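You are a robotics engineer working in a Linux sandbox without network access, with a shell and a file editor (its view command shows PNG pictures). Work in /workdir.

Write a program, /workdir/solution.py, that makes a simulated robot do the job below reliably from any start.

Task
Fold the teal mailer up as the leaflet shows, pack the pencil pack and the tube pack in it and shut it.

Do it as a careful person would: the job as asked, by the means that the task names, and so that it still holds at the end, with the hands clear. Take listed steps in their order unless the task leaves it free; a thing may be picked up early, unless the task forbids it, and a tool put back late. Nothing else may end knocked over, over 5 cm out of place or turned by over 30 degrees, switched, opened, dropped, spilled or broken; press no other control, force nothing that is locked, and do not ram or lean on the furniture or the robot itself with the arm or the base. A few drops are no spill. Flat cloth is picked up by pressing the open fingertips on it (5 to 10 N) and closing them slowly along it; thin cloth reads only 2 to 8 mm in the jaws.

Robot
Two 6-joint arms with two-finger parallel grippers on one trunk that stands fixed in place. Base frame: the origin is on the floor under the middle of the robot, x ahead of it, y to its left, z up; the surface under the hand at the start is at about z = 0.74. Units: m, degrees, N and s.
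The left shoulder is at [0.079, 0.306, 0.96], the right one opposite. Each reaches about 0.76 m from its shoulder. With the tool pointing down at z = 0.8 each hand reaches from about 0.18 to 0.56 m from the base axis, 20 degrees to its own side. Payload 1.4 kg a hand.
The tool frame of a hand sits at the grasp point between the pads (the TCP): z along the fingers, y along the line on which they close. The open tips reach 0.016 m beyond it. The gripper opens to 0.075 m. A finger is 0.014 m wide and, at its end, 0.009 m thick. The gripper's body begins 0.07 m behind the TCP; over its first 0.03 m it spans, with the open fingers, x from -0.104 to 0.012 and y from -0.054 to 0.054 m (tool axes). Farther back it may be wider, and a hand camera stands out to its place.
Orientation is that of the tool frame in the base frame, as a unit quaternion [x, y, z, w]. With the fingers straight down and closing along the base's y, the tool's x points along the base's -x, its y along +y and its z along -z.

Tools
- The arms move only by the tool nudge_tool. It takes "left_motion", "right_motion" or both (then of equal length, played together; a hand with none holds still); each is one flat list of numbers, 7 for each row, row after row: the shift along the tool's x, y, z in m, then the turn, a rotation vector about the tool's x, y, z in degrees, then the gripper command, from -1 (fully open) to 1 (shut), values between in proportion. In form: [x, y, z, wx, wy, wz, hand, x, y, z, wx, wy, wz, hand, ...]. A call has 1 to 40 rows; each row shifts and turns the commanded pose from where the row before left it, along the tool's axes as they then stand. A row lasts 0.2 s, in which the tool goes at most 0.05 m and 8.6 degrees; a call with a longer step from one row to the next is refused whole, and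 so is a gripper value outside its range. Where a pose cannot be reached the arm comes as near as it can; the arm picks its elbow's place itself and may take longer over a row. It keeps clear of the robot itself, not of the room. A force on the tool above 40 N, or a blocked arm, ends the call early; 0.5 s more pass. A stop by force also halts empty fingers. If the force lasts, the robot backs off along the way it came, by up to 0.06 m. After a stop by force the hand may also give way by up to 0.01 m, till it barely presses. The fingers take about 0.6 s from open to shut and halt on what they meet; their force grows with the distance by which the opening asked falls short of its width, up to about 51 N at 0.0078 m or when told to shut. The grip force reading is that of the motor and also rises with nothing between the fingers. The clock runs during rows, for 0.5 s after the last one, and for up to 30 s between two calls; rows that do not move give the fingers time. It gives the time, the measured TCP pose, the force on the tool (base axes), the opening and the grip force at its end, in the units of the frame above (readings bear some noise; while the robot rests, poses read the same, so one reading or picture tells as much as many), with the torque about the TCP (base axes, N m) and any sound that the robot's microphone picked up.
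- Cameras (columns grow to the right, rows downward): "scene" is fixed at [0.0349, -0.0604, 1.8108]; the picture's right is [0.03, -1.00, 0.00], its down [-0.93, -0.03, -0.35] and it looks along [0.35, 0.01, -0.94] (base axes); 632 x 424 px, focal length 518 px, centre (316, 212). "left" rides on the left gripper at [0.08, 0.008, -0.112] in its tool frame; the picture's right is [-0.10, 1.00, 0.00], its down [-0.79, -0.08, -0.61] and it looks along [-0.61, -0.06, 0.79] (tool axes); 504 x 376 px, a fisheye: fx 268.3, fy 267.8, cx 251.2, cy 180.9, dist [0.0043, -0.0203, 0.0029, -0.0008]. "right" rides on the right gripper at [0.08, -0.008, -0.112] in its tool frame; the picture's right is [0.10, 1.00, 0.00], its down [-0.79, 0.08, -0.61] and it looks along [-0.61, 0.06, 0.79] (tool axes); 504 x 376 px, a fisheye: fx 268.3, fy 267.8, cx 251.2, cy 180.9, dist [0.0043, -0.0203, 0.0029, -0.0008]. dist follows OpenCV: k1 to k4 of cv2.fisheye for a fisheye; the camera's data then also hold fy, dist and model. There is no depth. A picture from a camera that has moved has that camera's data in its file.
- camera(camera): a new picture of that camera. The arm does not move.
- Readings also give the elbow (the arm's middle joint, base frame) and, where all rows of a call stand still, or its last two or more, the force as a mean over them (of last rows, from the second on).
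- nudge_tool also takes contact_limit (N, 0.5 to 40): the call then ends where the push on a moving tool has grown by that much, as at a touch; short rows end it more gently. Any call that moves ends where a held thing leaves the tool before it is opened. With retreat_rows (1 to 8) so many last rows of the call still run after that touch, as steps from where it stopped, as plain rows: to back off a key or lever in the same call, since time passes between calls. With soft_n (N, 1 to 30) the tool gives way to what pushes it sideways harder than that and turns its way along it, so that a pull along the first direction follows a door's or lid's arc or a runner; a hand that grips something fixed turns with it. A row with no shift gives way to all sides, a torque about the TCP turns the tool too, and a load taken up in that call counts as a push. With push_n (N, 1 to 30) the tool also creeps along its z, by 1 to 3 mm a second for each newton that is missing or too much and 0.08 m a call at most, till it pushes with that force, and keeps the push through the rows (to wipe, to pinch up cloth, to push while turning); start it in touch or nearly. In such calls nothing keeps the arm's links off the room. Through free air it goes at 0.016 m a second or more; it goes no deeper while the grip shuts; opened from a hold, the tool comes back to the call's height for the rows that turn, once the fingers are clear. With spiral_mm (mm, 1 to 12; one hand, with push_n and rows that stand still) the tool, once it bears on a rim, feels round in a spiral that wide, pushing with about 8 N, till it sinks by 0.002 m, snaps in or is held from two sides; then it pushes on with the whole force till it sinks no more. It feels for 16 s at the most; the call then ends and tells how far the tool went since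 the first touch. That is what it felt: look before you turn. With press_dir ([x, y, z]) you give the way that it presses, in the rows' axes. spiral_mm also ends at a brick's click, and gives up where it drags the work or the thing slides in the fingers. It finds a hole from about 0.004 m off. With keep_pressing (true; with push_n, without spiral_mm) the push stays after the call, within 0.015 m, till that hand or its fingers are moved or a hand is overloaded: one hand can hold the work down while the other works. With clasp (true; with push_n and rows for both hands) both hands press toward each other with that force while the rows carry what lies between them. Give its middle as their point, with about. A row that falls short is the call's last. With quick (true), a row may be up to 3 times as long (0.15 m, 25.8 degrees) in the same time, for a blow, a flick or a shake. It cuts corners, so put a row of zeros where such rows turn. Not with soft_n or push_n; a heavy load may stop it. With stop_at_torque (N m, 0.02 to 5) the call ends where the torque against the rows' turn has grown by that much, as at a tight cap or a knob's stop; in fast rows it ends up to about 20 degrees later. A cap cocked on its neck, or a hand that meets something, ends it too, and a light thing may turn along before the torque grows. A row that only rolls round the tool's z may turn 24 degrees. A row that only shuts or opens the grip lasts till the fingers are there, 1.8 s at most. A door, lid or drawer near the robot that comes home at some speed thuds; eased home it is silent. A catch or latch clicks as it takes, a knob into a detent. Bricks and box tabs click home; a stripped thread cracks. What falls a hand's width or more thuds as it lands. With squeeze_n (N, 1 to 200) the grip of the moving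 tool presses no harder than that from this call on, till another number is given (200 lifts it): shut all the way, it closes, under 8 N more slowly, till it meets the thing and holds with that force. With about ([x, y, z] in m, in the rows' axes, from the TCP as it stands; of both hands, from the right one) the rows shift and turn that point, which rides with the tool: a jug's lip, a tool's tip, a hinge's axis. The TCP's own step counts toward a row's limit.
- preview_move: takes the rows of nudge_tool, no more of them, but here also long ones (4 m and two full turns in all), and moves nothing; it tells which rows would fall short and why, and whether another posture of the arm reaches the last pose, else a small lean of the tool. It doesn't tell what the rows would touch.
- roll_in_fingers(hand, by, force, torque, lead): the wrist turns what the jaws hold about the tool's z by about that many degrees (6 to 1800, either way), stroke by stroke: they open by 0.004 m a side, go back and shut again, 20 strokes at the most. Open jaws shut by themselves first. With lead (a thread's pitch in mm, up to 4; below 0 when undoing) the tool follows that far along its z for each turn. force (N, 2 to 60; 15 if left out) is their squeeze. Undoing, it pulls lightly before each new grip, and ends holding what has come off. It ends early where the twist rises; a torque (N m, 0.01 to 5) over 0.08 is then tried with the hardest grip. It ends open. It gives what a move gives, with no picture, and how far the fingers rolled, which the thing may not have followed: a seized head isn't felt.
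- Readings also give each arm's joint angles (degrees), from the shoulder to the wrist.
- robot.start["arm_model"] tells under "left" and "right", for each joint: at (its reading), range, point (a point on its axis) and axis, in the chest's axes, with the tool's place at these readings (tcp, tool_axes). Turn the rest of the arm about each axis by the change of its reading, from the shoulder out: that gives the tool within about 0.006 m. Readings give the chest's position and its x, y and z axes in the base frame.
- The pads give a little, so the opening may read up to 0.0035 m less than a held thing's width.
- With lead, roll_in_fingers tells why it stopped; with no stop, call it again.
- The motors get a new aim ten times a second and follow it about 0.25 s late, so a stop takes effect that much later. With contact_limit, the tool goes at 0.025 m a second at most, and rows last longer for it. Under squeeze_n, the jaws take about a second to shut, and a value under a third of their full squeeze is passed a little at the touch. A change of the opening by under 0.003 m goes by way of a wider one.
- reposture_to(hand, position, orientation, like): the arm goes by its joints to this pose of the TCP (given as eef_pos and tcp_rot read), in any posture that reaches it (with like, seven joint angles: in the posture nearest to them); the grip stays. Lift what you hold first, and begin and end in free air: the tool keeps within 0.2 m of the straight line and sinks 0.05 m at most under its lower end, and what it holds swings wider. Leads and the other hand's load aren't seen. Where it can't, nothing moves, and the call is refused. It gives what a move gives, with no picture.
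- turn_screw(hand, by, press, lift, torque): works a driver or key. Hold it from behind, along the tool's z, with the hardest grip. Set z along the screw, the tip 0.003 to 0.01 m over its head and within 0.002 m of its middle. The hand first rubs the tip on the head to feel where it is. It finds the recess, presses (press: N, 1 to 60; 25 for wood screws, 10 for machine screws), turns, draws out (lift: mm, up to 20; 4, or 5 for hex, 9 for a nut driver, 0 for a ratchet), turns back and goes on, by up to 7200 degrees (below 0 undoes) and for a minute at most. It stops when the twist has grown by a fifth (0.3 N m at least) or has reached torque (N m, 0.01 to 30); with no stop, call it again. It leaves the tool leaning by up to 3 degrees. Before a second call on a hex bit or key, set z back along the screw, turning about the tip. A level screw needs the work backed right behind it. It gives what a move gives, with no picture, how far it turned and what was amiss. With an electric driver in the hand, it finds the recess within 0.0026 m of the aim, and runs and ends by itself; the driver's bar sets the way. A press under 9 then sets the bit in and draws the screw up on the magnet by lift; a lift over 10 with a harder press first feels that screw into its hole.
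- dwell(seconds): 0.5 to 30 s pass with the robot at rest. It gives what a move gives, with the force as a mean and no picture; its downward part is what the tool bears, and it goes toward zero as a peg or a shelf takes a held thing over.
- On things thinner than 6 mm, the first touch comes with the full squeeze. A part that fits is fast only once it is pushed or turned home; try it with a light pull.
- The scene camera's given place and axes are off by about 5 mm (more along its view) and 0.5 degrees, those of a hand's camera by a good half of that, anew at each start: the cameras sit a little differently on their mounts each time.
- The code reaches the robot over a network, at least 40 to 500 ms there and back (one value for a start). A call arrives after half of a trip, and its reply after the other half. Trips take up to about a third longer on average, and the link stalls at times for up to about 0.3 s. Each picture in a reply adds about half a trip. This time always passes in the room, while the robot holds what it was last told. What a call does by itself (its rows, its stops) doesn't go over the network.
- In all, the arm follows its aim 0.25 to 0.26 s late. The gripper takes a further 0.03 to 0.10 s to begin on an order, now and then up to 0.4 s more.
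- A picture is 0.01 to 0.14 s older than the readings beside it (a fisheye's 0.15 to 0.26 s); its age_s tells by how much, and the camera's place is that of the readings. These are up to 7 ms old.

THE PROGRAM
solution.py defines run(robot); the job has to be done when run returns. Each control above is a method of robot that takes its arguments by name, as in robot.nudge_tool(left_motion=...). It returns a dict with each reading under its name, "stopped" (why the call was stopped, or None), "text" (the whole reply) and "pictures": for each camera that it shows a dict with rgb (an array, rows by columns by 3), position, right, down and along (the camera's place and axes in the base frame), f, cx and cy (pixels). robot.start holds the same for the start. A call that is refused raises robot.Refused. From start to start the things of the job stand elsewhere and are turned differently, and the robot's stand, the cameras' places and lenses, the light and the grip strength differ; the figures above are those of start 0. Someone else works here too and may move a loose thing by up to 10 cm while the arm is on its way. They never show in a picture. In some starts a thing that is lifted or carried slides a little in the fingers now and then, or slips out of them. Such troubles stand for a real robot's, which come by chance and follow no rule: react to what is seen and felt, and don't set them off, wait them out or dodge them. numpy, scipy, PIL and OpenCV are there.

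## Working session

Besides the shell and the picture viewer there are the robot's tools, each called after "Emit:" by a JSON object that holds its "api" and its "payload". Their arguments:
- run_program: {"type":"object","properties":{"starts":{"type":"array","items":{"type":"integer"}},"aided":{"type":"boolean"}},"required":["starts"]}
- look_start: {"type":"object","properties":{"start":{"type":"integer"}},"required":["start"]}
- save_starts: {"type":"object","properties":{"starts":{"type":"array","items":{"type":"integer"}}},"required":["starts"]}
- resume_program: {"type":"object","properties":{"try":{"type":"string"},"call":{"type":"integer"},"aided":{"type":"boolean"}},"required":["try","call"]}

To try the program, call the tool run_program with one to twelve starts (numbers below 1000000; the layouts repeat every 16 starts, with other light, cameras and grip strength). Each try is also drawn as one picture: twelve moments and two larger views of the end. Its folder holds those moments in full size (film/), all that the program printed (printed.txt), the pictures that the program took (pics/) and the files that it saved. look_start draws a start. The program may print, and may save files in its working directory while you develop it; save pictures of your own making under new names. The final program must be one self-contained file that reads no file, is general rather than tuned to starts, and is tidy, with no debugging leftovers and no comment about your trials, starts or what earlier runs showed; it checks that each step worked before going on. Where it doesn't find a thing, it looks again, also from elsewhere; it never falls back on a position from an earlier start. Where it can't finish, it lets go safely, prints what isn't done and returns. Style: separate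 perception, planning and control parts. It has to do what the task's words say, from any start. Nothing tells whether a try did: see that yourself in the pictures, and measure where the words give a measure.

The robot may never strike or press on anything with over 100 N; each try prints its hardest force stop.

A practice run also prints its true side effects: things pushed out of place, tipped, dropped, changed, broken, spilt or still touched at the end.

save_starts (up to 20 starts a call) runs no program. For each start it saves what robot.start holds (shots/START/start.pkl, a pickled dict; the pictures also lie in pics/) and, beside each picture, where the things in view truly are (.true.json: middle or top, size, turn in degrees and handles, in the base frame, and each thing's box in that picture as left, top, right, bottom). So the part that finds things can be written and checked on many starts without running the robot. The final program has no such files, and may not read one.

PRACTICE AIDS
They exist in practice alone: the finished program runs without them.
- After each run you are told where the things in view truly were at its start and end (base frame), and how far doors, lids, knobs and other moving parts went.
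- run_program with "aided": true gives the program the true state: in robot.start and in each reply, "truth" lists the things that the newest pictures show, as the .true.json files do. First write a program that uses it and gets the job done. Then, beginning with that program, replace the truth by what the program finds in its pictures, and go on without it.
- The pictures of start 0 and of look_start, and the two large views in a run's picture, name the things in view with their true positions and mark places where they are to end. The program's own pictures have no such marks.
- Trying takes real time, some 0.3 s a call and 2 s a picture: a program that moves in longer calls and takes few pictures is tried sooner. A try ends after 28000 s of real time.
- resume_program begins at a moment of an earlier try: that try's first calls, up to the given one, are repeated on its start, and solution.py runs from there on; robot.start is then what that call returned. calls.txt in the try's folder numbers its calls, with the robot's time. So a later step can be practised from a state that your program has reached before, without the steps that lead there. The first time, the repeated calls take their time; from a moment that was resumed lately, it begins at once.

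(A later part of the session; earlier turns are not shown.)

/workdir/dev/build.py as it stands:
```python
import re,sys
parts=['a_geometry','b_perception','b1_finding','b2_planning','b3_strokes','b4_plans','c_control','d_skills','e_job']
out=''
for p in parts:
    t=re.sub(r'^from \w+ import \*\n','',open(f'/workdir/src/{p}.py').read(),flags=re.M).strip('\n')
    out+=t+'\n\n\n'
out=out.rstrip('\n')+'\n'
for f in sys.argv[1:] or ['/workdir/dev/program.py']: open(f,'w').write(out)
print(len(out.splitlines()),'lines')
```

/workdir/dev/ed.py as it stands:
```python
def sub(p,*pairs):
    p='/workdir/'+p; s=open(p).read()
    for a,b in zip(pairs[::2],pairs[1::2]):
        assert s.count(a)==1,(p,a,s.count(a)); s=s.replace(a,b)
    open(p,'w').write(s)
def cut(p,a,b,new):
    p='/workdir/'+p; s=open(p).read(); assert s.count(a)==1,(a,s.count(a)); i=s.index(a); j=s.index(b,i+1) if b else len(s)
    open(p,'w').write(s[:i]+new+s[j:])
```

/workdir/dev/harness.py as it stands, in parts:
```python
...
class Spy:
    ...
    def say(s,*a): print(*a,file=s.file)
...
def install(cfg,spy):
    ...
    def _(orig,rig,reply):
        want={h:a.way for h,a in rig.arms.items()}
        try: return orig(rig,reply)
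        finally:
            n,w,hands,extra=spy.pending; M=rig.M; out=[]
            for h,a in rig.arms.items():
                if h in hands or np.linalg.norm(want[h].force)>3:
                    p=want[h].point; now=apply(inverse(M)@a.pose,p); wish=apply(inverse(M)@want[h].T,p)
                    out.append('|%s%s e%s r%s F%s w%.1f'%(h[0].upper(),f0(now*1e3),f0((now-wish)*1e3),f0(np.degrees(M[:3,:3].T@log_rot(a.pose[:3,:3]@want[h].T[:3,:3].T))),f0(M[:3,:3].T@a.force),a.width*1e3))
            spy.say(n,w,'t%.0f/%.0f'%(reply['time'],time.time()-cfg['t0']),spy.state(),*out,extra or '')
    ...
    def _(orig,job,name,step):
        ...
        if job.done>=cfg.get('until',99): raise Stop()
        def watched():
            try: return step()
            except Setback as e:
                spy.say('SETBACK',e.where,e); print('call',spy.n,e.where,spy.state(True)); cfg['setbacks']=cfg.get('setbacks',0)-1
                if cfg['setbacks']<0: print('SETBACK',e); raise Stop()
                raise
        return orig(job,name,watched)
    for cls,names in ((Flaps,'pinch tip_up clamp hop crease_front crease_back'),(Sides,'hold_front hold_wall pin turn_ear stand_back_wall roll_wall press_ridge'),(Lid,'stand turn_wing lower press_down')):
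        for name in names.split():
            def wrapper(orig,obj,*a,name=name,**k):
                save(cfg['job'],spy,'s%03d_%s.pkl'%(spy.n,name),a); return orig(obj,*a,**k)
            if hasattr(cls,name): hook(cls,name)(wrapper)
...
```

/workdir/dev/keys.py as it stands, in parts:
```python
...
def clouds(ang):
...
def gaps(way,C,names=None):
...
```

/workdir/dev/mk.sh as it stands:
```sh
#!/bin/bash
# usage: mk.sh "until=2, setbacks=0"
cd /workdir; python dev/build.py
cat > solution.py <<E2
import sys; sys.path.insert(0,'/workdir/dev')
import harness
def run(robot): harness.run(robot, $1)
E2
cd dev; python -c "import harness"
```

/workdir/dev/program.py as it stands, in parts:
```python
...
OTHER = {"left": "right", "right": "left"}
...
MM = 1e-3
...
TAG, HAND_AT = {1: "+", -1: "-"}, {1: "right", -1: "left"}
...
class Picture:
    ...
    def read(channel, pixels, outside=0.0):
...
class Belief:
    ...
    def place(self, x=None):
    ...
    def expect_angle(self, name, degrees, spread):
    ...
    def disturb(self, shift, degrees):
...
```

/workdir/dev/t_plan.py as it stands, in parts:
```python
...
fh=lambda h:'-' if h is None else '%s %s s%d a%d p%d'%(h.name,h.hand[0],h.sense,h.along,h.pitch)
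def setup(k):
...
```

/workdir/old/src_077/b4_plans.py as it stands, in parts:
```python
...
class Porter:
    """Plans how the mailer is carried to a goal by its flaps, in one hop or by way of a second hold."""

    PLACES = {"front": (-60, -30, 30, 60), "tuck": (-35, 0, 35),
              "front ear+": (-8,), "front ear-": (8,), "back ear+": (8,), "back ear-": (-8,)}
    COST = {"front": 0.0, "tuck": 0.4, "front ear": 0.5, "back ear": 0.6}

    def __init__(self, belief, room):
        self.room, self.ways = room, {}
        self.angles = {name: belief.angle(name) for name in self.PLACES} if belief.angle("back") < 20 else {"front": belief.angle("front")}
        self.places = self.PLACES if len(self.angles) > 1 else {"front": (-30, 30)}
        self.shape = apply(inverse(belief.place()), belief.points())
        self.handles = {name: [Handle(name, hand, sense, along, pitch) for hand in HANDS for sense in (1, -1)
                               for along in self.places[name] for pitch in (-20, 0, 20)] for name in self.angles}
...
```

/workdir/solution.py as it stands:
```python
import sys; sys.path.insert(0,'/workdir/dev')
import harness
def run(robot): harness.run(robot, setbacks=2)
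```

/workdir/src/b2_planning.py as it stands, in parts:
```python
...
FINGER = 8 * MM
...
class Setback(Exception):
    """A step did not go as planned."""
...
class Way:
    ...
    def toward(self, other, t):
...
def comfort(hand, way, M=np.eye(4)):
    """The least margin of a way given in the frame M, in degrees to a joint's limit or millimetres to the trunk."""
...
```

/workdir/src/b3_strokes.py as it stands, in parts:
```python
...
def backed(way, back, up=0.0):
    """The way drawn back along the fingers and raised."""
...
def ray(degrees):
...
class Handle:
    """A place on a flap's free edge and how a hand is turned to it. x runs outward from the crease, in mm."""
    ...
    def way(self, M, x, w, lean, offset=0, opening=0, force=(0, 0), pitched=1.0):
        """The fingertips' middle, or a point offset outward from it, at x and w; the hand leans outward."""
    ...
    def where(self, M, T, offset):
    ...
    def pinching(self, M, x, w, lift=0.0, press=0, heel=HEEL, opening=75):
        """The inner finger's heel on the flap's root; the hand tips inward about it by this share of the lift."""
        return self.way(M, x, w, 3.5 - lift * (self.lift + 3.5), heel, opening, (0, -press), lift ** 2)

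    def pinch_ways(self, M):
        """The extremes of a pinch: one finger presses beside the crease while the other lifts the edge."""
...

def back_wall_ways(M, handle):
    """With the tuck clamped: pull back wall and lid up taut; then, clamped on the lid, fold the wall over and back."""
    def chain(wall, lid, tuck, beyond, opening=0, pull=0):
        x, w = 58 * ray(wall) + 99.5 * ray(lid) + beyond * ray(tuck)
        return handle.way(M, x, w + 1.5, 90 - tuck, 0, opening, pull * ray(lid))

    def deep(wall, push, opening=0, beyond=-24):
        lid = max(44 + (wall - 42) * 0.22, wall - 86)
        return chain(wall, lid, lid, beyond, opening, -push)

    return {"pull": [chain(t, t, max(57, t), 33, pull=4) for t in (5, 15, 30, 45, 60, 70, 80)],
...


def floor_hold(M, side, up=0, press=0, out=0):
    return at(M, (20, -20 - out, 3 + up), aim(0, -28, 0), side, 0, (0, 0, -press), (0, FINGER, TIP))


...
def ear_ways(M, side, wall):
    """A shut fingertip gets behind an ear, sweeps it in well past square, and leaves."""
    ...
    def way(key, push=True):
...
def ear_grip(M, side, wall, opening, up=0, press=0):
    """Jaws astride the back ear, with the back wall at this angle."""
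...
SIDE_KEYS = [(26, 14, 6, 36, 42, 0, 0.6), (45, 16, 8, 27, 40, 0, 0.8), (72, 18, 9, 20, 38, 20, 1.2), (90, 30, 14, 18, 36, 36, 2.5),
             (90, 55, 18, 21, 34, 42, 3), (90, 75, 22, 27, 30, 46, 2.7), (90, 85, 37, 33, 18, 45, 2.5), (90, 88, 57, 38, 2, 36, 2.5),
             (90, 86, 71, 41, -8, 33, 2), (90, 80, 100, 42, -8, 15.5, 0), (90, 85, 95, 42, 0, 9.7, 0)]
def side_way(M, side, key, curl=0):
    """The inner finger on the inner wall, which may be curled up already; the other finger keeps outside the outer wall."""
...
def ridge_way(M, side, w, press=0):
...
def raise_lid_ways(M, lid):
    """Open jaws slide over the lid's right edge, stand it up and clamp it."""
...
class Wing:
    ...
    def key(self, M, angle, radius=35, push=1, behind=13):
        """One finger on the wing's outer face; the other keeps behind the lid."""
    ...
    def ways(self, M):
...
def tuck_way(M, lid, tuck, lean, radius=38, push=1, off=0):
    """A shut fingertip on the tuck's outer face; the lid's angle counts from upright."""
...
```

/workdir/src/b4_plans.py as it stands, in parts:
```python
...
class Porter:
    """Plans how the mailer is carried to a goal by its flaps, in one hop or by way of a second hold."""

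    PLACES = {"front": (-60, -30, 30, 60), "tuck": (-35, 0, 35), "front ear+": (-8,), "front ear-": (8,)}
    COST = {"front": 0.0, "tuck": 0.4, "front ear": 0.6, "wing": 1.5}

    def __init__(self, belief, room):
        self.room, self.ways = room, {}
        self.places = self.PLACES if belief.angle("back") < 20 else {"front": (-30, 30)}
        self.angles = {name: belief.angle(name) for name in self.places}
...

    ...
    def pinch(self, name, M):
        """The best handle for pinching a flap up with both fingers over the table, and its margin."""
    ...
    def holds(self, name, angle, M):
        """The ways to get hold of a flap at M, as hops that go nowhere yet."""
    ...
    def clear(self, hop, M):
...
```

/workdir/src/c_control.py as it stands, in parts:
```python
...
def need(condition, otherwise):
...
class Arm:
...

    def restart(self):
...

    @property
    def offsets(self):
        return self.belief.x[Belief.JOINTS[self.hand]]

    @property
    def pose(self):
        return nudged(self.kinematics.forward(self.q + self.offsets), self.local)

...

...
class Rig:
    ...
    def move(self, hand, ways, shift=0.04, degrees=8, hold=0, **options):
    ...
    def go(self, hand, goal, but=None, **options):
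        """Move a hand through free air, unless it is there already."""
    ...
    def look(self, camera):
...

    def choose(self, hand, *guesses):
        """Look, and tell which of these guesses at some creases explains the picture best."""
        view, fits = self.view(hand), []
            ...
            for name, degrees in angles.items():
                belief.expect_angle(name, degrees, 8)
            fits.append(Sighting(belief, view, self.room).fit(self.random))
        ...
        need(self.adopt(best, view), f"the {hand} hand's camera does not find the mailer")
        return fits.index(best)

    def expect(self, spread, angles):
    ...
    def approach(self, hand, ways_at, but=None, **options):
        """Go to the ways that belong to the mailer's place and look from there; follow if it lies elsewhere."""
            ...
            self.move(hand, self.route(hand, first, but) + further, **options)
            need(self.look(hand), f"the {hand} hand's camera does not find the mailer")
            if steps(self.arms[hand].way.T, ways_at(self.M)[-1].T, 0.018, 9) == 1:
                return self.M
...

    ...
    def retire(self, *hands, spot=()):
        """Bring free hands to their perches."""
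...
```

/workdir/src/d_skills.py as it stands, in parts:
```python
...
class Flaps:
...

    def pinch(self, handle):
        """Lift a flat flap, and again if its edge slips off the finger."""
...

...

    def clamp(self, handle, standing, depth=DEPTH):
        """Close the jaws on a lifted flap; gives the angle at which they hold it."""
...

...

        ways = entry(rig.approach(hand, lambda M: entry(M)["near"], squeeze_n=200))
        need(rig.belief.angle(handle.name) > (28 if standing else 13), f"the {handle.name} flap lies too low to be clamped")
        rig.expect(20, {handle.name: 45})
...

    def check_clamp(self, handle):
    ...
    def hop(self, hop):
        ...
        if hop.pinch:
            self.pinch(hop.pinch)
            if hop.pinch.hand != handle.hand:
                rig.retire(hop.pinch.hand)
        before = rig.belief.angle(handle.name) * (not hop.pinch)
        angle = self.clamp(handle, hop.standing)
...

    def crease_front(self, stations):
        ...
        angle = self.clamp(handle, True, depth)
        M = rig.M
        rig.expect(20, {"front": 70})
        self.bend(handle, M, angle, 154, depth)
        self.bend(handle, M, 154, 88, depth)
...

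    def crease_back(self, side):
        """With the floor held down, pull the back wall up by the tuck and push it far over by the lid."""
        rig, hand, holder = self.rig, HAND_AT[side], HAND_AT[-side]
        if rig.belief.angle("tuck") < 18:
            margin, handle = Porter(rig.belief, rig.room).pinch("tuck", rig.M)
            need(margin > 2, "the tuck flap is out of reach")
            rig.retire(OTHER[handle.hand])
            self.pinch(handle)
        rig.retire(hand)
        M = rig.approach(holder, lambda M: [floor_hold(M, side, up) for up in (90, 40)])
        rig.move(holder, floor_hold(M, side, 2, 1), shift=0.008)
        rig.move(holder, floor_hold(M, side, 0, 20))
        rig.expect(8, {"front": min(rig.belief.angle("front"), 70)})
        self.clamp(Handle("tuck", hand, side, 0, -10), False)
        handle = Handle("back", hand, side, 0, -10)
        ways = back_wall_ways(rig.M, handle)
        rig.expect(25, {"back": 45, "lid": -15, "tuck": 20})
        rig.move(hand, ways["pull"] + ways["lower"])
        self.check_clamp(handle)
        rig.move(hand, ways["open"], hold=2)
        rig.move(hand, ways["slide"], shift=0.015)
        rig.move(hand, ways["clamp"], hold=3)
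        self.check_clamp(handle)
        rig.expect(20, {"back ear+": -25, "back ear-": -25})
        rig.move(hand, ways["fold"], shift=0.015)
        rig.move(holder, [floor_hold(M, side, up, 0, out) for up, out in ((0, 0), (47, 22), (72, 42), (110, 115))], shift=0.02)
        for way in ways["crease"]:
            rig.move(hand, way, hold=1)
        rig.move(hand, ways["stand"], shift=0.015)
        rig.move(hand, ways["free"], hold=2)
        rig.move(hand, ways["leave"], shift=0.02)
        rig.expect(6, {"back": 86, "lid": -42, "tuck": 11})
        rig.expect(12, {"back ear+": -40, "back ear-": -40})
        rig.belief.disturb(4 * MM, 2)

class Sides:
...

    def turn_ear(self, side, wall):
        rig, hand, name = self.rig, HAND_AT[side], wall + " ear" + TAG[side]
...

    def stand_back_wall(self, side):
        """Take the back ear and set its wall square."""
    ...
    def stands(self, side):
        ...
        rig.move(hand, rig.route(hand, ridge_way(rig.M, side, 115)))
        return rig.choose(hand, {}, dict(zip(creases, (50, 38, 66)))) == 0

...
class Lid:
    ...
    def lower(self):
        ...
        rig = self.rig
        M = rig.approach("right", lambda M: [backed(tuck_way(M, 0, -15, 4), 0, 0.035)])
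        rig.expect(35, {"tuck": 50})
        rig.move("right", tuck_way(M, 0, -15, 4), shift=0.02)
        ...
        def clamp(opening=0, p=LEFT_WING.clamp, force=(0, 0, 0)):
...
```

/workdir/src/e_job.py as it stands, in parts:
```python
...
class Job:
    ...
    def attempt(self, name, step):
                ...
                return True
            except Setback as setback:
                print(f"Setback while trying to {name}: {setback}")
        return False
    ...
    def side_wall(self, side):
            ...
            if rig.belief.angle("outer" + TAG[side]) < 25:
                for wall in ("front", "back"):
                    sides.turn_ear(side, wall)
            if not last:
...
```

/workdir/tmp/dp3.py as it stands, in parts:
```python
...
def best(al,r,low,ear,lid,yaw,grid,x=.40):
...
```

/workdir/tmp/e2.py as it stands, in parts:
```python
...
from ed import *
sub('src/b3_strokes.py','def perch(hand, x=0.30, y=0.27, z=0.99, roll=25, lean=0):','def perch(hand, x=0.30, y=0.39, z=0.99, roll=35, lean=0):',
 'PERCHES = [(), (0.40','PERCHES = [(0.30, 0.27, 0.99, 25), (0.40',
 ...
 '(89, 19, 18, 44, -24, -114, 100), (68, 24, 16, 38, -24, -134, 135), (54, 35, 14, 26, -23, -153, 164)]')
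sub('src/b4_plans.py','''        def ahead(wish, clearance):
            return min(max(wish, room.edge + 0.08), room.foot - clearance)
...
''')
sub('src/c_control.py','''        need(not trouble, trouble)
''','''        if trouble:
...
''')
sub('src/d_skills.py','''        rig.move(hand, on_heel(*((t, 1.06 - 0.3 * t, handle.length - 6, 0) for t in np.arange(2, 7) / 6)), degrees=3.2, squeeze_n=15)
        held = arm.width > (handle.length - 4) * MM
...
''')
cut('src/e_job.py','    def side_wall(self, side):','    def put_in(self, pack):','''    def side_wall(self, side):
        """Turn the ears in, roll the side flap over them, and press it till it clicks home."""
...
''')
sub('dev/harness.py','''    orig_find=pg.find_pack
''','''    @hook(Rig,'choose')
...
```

```bash
cd /workdir; cat > tmp/d15.py <<'E'
import sys; sys.path.insert(0,'/workdir/dev')
from t_plan import *
k=int(sys.argv[1])
room,b=setup(k); P=Porter(b,room); M=b.place()
for name in P.places:
    m,h=P.pinch(name,M); print(name,'pinch %.0f'%m,fh(h))
    hs=P.holds(name,0,M); hs.sort(key=lambda h:-h.margin)
    for h in hs[:3]: h.path=[M]; print('    ',fh(h.handle),h.standing,h.angle,'%.0f'%h.margin,P.clear(h,M))
for h in P.handles['front']:
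    ms=[comfort(h.hand,w) for w in h.pinch_ways(M)]
    if h.hand=='right' and h.sense==1 or h.hand=='left' and h.sense==-1: print(fh(h),np.round(ms))
E
python tmp/d15.py 15; python tmp/d15.py 14 | head -16; grep -h ROOM runs/07*_start15/log.txt runs/07*_start14/log.txt
```

```text
front pinch -15 front l s1 a-60 p-20
tuck pinch -2 tuck r s1 a-35 p-20
front ear+ pinch -14 front ear+ l s1 a-8 p-20
front ear- pinch -58 front ear- r s-1 a8 p-20
front l s-1 a-60 p-20 [-90.  52. -90.  51.  64.]
front l s-1 a-60 p0 [-90.  53. -90.  42.  54.]
front l s-1 a-60 p20 [-90.  11. -90.  31.  30.]
front l s-1 a-30 p-20 [-90.  60. -90.  39.  59.]
front l s-1 a-30 p0 [-90.  52. -90.  27.  42.]
front l s-1 a-30 p20 [-90. -90. -90.   8.   0.]
front l s-1 a30 p-20 [-90.  55. -90. -90.  37.]
front l s-1 a30 p0 [-90.  18. -90. -90. -90.]
front l s-1 a30 p20 [-90. -90. -90. -90. -90.]
front l s-1 a60 p-20 [-90.  49. -90. -90.  18.]
front l s-1 a60 p0 [-90. -90. -90. -90. -90.]
front l s-1 a60 p20 [-90. -90. -90. -90. -90.]
front r s1 a-60 p-20 [-90.  47. -90.  39.  51.]
front r s1 a-60 p0 [-90.  54. -90.  32.  54.]
front r s1 a-60 p20 [-90.  43. -90.  24.  39.]
front r s1 a-30 p-20 [-90.  44. -90.  45.  48.]
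front r s1 a-30 p0 [-90.  51. -90.  40.  52.]
front r s1 a-30 p20 [-90.  50. -90.  34.  48.]
front r s1 a30 p-20 [-90.  38. -90.  44.  42.]
front r s1 a30 p0 [-90.  45. -90.  46.  46.]
front r s1 a30 p20 [-90.  52. -90.  47.  50.]
front r s1 a60 p-20 [-90.  35. -90.  41.  38.]
front r s1 a60 p0 [-90.  42. -90.  42.  42.]
front r s1 a60 p20 [-90.  50. -90.  44.  47.]
front pinch -51 front l s1 a-60 p-20
tuck pinch 7 tuck r s1 a-35 p-20
     tuck r s1 a-35 p-20 True 88 7 True
     tuck r s1 a-35 p0 True 88 7 True
     tuck r s1 a-35 p20 True 88 7 True
front ear+ pinch -57 front ear+ r s1 a-8 p-20
front ear- pinch -90 front ear- l s1 a8 p-20
front l s-1 a-60 p-20 [-90.  48.  -2.  31.  46.]
front l s-1 a-60 p0 [-90.  -8.  -2.  11.   9.]
front l s-1 a-60 p20 [-90. -90.  -2. -90. -90.]
front l s-1 a-30 p-20 [-90.  48. -90.  -2.  29.]
front l s-1 a-30 p0 [-90. -90. -90. -90. -90.]
front l s-1 a-30 p20 [-90. -90. -90. -90. -90.]
front l s-1 a30 p-20 [-90.  11. -90. -90. -90.]
front l s-1 a30 p0 [-90. -90. -90. -90. -90.]
front l s-1 a30 p20 [-90. -90. -90. -90. -90.]
   ROOM edge 0.176 foot 0.605 [ 0.15 -0.3 ]
   ROOM edge 0.176 foot 0.605 [ 0.16 -0.29]
   ROOM edge 0.256 foot 0.677 [ 0.09 -0.36]
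   ROOM edge 0.248 foot 0.669 [ 0.09 -0.36]
   ROOM edge 0.256 foot 0.677 [ 0.09 -0.36]
   ROOM edge 0.248 foot 0.669 [ 0.09 -0.36]
   ROOM edge 0.256 foot 0.677 [ 0.09 -0.36]
   ROOM edge 0.248 foot 0.669 [ 0.09 -0.36]
```

```bash
cd /workdir; python - <<'E'
import sys; sys.path.insert(0,'dev')
from ed import *
sub('src/b4_plans.py','"front ear+": (-8,), "front ear-": (8,)}','"front ear+": (-8,), "front ear-": (8,),\n              "wing+": (-12,), "wing-": (12,)}')
E
cat > tmp/g1.py <<'E'
import sys; sys.path.insert(0,'/workdir/dev')
from keys import *
M=np.eye(4)
def dense(ways,n=3):
    out=[]
    for a,b in zip(ways,ways[1:]): out+=[a.toward(b,t) for t in np.arange(n)/n]
    return out+[ways[-1]]
base={'front':89,'back':86,'lid':-43,'tuck':11,'back ear+':-40,'back ear-':-40,'front ear+':88}
W=ear_ways(M,1,'back'); ways=sum(W.values(),[])
for wing in (0,30,44):
    C=clouds({**base,'wing+':wing}); print('wing',wing,[round(gaps(w,C,['wing+'])['wing+']) for w in ways])
print('front ear',[round(gaps(w,C,['front ear+'])['front ear+']) for w in ways])
print('front ear dense',[round(gaps(w,C,['front ear+'])['front ear+']) for w in dense(ways[4:])])
W=ear_ways(M,1,'front'); ways=sum(W.values(),[]); C=clouds({**base,'back ear+':88})
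print('front stroke vs back ear',[round(gaps(w,C,['back ear+'])['back ear+']) for w in dense(ways)])
for wing in (0,30,44):
    C=clouds({**base,'back ear+':88,'wing+':wing})
    print('wing',wing,'grip',[round(gaps(ear_grip(M,1,*a),C,['wing+'])['wing+']) for a in ((86,34,45),(86,34),(93,0))],'roll',[round(gaps(side_way(M,1,k),C,['wing+'])['wing+']) for k in SIDE_KEYS],'ridge',round(gaps(ridge_way(M,1,62),C,['wing+'])['wing+']))
    R=raise_lid_ways(M,43); a=R['astride'][0]
    print('   lid',[round(gaps(backed(a,d),C,['wing+'])['wing+']) for d in (.11,.09,.07,.05,.03,.01,0)])
E
python tmp/g1.py; python dev/t_plan.py 15
```

```text
wing 0 [35, 49, 22, 22, 26, 31, 31, 19, 10, 19, 31, 33, 38]
wing 30 [44, 53, 24, 23, 25, 26, 23, 9, -1, 9, 23, 30, 33]
wing 44 [47, 56, 30, 28, 30, 28, 23, 10, -3, 10, 23, 32, 30]
front ear [82, 82, 82, 69, 47, 31, 15, 5, 6, 5, 15, 26, 35]
front ear dense [47, 43, 37, 31, 26, 21, 15, 13, 9, 5, 3, 0, 6, 0, 3, 5, 9, 13, 15, 20, 23, 26, 24, 26, 35]
front stroke vs back ear [63, 56, 53, 53, 48, 43, 39, 34, 30, 25, 20, 15, 11, 11, 13, 12, 12, 11, 10, 11, 12, 12, 13, 11, 11, 15, 19, 24, 24, 30, 43]
wing 0 grip [26, 9, 17] roll [60, 54, 52, 44, 36, 29, 26, 25, 23, 19, 18] ridge 48
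   lid [33, 16, 16, 16, 16, 16, 11]
wing 30 grip [17, -1, 11] roll [69, 50, 40, 25, 17, 13, 4, 8, 13, 10, 5] ridge 39
   lid [32, 31, 28, 28, 28, 17, 10]
wing 44 grip [12, -10, 5] roll [72, 48, 36, 19, 12, 9, 6, -2, 3, 1, -4] ridge 34
   lid [34, 21, 21, 21, 21, 20, 10]
15 (0.44 -0.03 108)
   pinch wing- r s1 a12 p20 | hold wing- r s1 a12 p0 False 62 -> (0.39 0.00 108) m10 t21
      park tube pack 0 ('right', '(0.42 -0.46 180)', 25)
   pinch front l s-1 a-60 p0 | hold front l s-1 a-60 p0 True 88 -> (0.36 -0.10 -175) m19 t21
```

```bash
cd /workdir; cat > tmp/g2.py <<'E'
exec(open('/workdir/tmp/g1.py').read().split("W=ear_ways")[0])
W=ear_ways(M,1,'back'); ways=sum(W.values(),[])
for fe in (0,15,30,45):
  for fr in (89,):
    C=clouds({**base,'front':fr,'front ear+':fe}); print('front ear',fe,[round(gaps(w,C,['front ear+'])['front ear+']) for w in ways])
print('front',[round(gaps(w,C,['front'])['front']) for w in ways])
C=clouds({**base,'back ear+':88}); print('grip',[round(gaps(ear_grip(M,1,*a),C,['front ear+'])['front ear+']) for a in ((86,34,45),(86,34),(93,0))])
W=ear_ways(M,1,'front'); ways=sum(W.values(),[])
for b in (80,86,91):
    C=clouds({**base,'back':b,'back ear+':88}); print('back',b,[round(min(gaps(w,C,['back ear+','back','lid','wing+']).values())) for w in ways])
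E
python tmp/g2.py
```

```text
front ear 0 [82, 82, 82, 82, 82, 61, 31, 6, 4, 6, 31, 56, 54]
front ear 15 [82, 82, 82, 82, 76, 50, 22, 5, 2, 5, 22, 47, 43]
front ear 30 [82, 82, 82, 82, 67, 45, 19, 6, -1, 6, 19, 40, 33]
front ear 45 [82, 82, 82, 79, 60, 37, 14, 2, 2, 2, 14, 32, 25]
front [82, 82, 82, 82, 82, 69, 50, 35, 11, 35, 50, 67, 62]
grip [43, 27, 19]
back 80 [63, 56, 41, 24, 12, 13, 13, 13, 12, 24, 43]
back 86 [63, 53, 39, 25, 11, 12, 10, 12, 11, 24, 43]
back 91 [64, 51, 38, 24, 10, 9, 8, 9, 10, 23, 44]
```

```bash
cd /workdir; python - <<'E'
import sys; sys.path.insert(0,'dev')
from ed import *
cut('src/d_skills.py','    def pinch(self, handle):','    def clamp(self','''    def pinch(self, handle, enough):
        """Tip a flap up, stroke after stroke, till it rests at this angle or more."""
        for _ in range(7):
            M = self.rig.approach(handle.hand, lambda M: [handle.pinching(M, handle.root, w) for w in (60, 22)], squeeze_n=200)
            if self.rig.belief.angle(handle.name) >= enough:
                return
            self.tip_up(handle, M)
        raise Setback(f"the {handle.name} flap does not come up")

    def tip_up(self, handle, M):
        """One finger holds the flap's root down while the other tips its edge up, for as long as the edge stays on it."""
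        rig, hand, arm, press = self.rig, handle.hand, self.rig.arms[handle.hand], handle.PRESS
        angle = rig.belief.angle(handle.name)
        rig.move(hand, handle.pinching(M, handle.root, 10), shift=0.004)
        x = handle.root - 0.7 * (handle.where(M, arm.pose, handle.HEEL)[0] - handle.root)
        rig.move(hand, handle.pinching(M, x, 3, press=1), shift=0.002)
        x = handle.where(M, arm.pose, handle.HEEL)[0]
        rig.move(hand, handle.pinching(M, x, 1, press=0.85 * press))
        flex = handle.where(M, arm.pose, handle.HEEL) - (x, 1)

        def on_heel(*keys):
            heel = -(arm.width / 2 + FINGER) / MM
            x, w = handle.where(M, arm.pose, heel) - flex
            return [handle.pinching(M, x, w + up, lift, share * press, heel, opening) for lift, share, opening, up in keys]

        rig.expect(20, {handle.name: angle + 12})
        with contextlib.suppress(Slip):
            rig.move(hand, handle.pinching(M, x, 1, 0, 0.85 * press, handle.HEEL + 2.5, handle.length - 4), hold=4, squeeze_n=11)
            rig.move(hand, on_heel((0.2, 1, handle.length - 14, 0)), degrees=0.9 if angle < 8 else 3)
            rig.move(hand, on_heel(*((t, 1.05 - 0.2 * t, handle.length - 14, 0) for t in np.arange(2, 7) / 6)), degrees=2.6)
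        ways = on_heel((1, 0.4 * (not arm.astray), 75, 0), (1, 0, 75, 2), (0.85, 0, 75, 24), (0.1, 0, 75, 69))
        rig.move(hand, ways[0], hold=2, squeeze_n=200)
        rig.move(hand, ways[1:], shift=0.02)
        rig.belief.disturb(4 * MM, 2)

''')
sub('src/d_skills.py','self.pinch(hop.pinch)','self.pinch(hop.pinch, handle.STANDING if hop.standing else handle.LOW)',
 'before = rig.belief.angle(handle.name) * (not hop.pinch)','before = rig.belief.angle(handle.name)',
 '(28 if standing else 13)','(30 if standing else 15)')
cut('src/d_skills.py','    def crease_back(self, side):','        rig.expect(20, {"back ear+": -25','''    def crease_back(self, side):
        """With the floor held down, pull the back wall up by the tuck and push it far over by the lid."""
        rig, hand, holder = self.rig, HAND_AT[side], HAND_AT[-side]
        flat = rig.belief.angle("back") < 12
        if flat and rig.belief.angle("tuck") < Handle.LOW:
            margin, handle = Porter(rig.belief, rig.room).pinch("tuck", rig.M)
            need(margin > 2, "the tuck flap is out of reach")
            rig.retire(OTHER[handle.hand])
            self.pinch(handle, Handle.LOW)
        rig.retire(hand)
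        M = rig.approach(holder, lambda M: [floor_hold(M, side, up) for up in (90, 40)])
        rig.move(holder, floor_hold(M, side, 2, 1), shift=0.008)
        rig.move(holder, floor_hold(M, side, 0, 20))
        rig.expect(8, {"front": min(rig.belief.angle("front"), 70)})
        handle = Handle("back", hand, side, 0, -10)

        def plan(M):
            return back_wall_ways(M, handle, *(rig.belief.angle(name) for name in ("back", "lid", "tuck")))

        if flat:
            self.clamp(Handle("tuck", hand, side, 0, -10), False)
            ways = plan(rig.M)
            rig.expect(25, {"back": 45, "lid": -15, "tuck": 20})
            rig.move(hand, ways["pull"] + ways["lower"])
            self.check_clamp(handle)
            rig.move(hand, ways["open"], hold=2)
        else:
            ways = plan(rig.approach(hand, lambda M: plan(M)["near"], squeeze_n=200))
            rig.expect(25, {"back": 60, "lid": -20, "tuck": 15})
        rig.move(hand, ways["slide"], shift=0.015)
        rig.move(hand, ways["clamp"], hold=3)
        self.check_clamp(handle)
''')
cut('src/b3_strokes.py','def back_wall_ways','def floor_hold','''def back_wall_ways(M, handle, back, lid, tuck):
    """With the tuck clamped, pull a flat back wall and the lid up taut; then, clamped on the lid, fold the wall over and back."""
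    def chain(wall, lid, lean, beyond, opening=0, pull=0):
        x, w = 58 * ray(wall) + 99.5 * ray(lid) + beyond * ray(lean)
        return handle.way(M, x, w + 1.5, 90 - lean, 0, opening, pull * ray(lid))

    def deep(wall, push, opening=0, beyond=-24):
        lid = max(44 + (wall - 42) * 0.22, wall - 86)
        return chain(wall, lid, lid, beyond, opening, -push)

    wall, slope, gape = (42, 44, 40) if back < 12 else (back, back + lid, 60)
    fold = ((55, 0), (70, 0), (85, 0), (100, 0), (115, 2), (130, 4), (142, 5), (150, 8), (158, 12))
    return {"pull": [chain(t, t, max(57, t), 33, pull=4) for t in (5, 15, 30, 45, 60, 70, 80)],
            "lower": [chain(t, t, max(48, t), 33, pull=2) for t in (65, 52, 42)], "open": [chain(42, 44, 46, 33, 40)],
            "near": [chain(wall, slope, max(slope + tuck / 2, 36), 80, gape)],
            "slide": [chain(wall, slope, max(slope, 36), -24, gape)], "clamp": [chain(wall, slope, max(slope, 36), -24)],
            "fold": [deep(*key) for key in fold if key[0] > wall],
            "crease": [deep(*key) for key in ((165, 17), (171, 22), (175, 27))],
            "stand": [deep(*key) for key in ((168, 15), (158, 8), (145, 4), (130, 0), (115, 0), (100, 0), (92, 0))],
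            "free": [deep(92, 0, 70)], "leave": [deep(92, 0, 70, 70)]}


''')
sub('src/b3_strokes.py','heel, opening, (0, -press), lift ** 2)','heel, opening, (-press * min(lift, 0.2), -press), lift ** 2)')
sub('src/b4_plans.py','belief.angle("back") < 20 else','belief.angle("back") < 12 else')
cut('src/d_skills.py','    def turn_ear(self','    def stand_back_wall','''    def turn_ears(self, side):
        """Sweep both ears in, and again each one that does not stay there."""
        rig, hand = self.rig, HAND_AT[side]
        ears = {wall: wall + " ear" + TAG[side] for wall in ("back", "front")}
        for stroke in range(8):
            wall = next((wall for wall, ear in ears.items() if rig.belief.angle(ear) < (80 if stroke < 5 else 74)), None)
            if wall is None:
                return
            ways = ear_ways(rig.approach(hand, lambda M: ear_ways(M, side, wall)["above"]), side, wall)
            rig.expect(6, {name: rig.belief.angle(name) for name in ("back", "lid", *ears.values())})
            rig.expect(35, {ears[wall]: 65})
            for part, shift in (("behind", 0.015), ("hook", 0.012), ("sweep", 0.010), ("leave", 0.015)):
                rig.move(hand, ways[part], shift)
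            rig.look(hand)
        raise Setback("the ears do not stay turned in")

''')
sub('src/e_job.py','''                for wall in ("front", "back"):
                    sides.turn_ear(side, wall)''','''                sides.turn_ears(side)''')
sub('src/c_control.py','''    def choose(self, hand, *guesses):''','''    def choose(self, hand, *guesses):''','belief.expect_angle(name, degrees, 8)','belief.expect_angle(name, degrees, 3)',
 '''            need(self.look(hand), f"the {hand} hand's camera does not find the mailer")
''','''            need(self.look(hand) or self.arms[OTHER[hand]].holding, f"the {hand} hand's camera does not find the mailer")
''','''    @property
    def pose(self):''','''    @property
    def holding(self):
        return self.width > max(self.way.opening, 0) + 0.7 * MM and self.way.opening < 10 * MM

    @property
    def pose(self):''')
sub('src/d_skills.py','''        return rig.choose(hand, {}, dict(zip(creases, (50, 38, 66)))) == 0''','''        rig.choose(hand, dict(zip(creases, (90, 86, 94))), dict(zip(creases, (50, 38, 66))))
        return rig.belief.angle(creases[0]) > 75''',
'''        M = rig.approach("right", lambda M: [backed(tuck_way(M, 0, -15, 4), 0, 0.035)])
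''','''        M = rig.M
        rig.go("right", backed(tuck_way(M, 0, -15, 4), 0, 0.035))
''')
sub('src/c_control.py','''        """Look, and tell which of these guesses at some creases explains the picture best."""''','''        """Look, and believe whichever of these guesses at some creases explains the picture best."""''','''        return fits.index(best)
''','')
sub('src/e_job.py','''            except Setback as setback:
                print(f"Setback while trying to {name}: {setback}")''','''            except Exception as setback:
                print(f"Setback while trying to {name}: {setback}")''')
sub('dev/harness.py',"""w%.1f'%(h[0].upper()""","""w%.1f g%.0f'%(h[0].upper()""","a.width*1e3))","a.width*1e3,reply[h+'_gripper_force']))","turn_ear stand","turn_ears stand",
"""            except Setback as e:
                spy.say('SETBACK',e.where,e)""","""            except Exception as e:
                if not isinstance(e,Setback): e.where=traceback.format_exc()[-700:]
                spy.say('SETBACK',e.where,e)""")
E
sed -i 's/ g0 / /; s/ loc\\\[/ g0\\b\/\/g; s\/ loc\\[/' dev/show.sh; cat dev/show.sh; grep -n "check_grip:1" -B12 runs/077_start0/log.txt | cut -c1-200
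```

```text
#!/bin/bash
# show.sh RUN FROM TO
cut -c1-230 /workdir/runs/$1/log.txt | sed -n "/^ *${2:-1} /,/^ *${3:-9999} /p" | sed 's/ r\[-\?[01] -\?[01] -\?[01]\]//g; s/ e\[-\?[012] -\?[012] -\?[012]\]//g; s/ F\[-\?[012] -\?[012] -\?[012]\]//g; s/<[a-z_]* t/ t/; s/ g0\b//g; s/ loc\[-\?[012] -\?[012] -\?[012]\]//'
22-   14 PACK tube pack right find:13<find_things q0.50 [359 621 740 36] err[-201 1074 -72] 1.6s
23-   14 PACK tube pack None find:13<find_things q0.45 [766 -622 740 36] err[206 -169 -72] 1.6s
24-   14 PACK tube pack left find:13<find_things q0.45 [306 -552 740 144] err[-254 -99 36] 1.4s
25-15 retire:5<more_views t53/150 [343 -154 -101]  |L[-321 -3 193] e[0 2 -1] r[0 -0 -0] F[0 2 1] w74.6 |R[-7 58 195] e[1 -1 1] r[-1 0 0] F[-2 2 1] w75.3 
26-   16 PACK tube pack None find:13<find_things q0.99 [555 -454 740 108] err[-5 -1 -0] 1.5s
27-STEP 1 stand the front wall call 16 t53 wall 153 [343 -154 -101]  pen[491 234 748 89 0] tub[560 -453 748 -72 0]
28-   HOP pinch ('back ear-', 'right', -1, -8, 0) hold ('back ear-', 'left', -1, -8, 0) False 62 to [390 0 -42] goal [360 100 -5] margin 24 11.6s
29-17 retire:5<take t70/173 [343 -154 -101]  |R[240 8 239] e[2 1 5] r[0 -0 0] F[-1 2 0] w75.3 
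30-18 take:8<set_aside t73/176 [343 -154 -101]  |L[-409 66 78] e[-2 -0 -2] r[-0 0 0] F[-0 -0 -0] w74.6 
31-   19 PACK pencil pack left spot:3<take q0.85 [494 233 740 89] err[3 -1 -0] 0.5s
32-20 take:19<set_aside t77/180 [343 -154 -101]  pen[452 169 748 82 0] tub[560 -453 748 -72 0] |L[-413 70 10] e[-1 -2 10] r[-1 -0 0] F[-0 -1 9] w70.1 
33-21 take:21<set_aside t81/183 [343 -154 -101]  |L[-413 70 11] e[-2 -2 2] r[-0 -0 0] F[-1 1 -1] w0.0 
34:SETBACK check_grip:1<take the pencil pack is not in the jaws
```

```bash
cd /workdir; dev/mk.sh "setbacks=2"
```

```text
2344 lines
```

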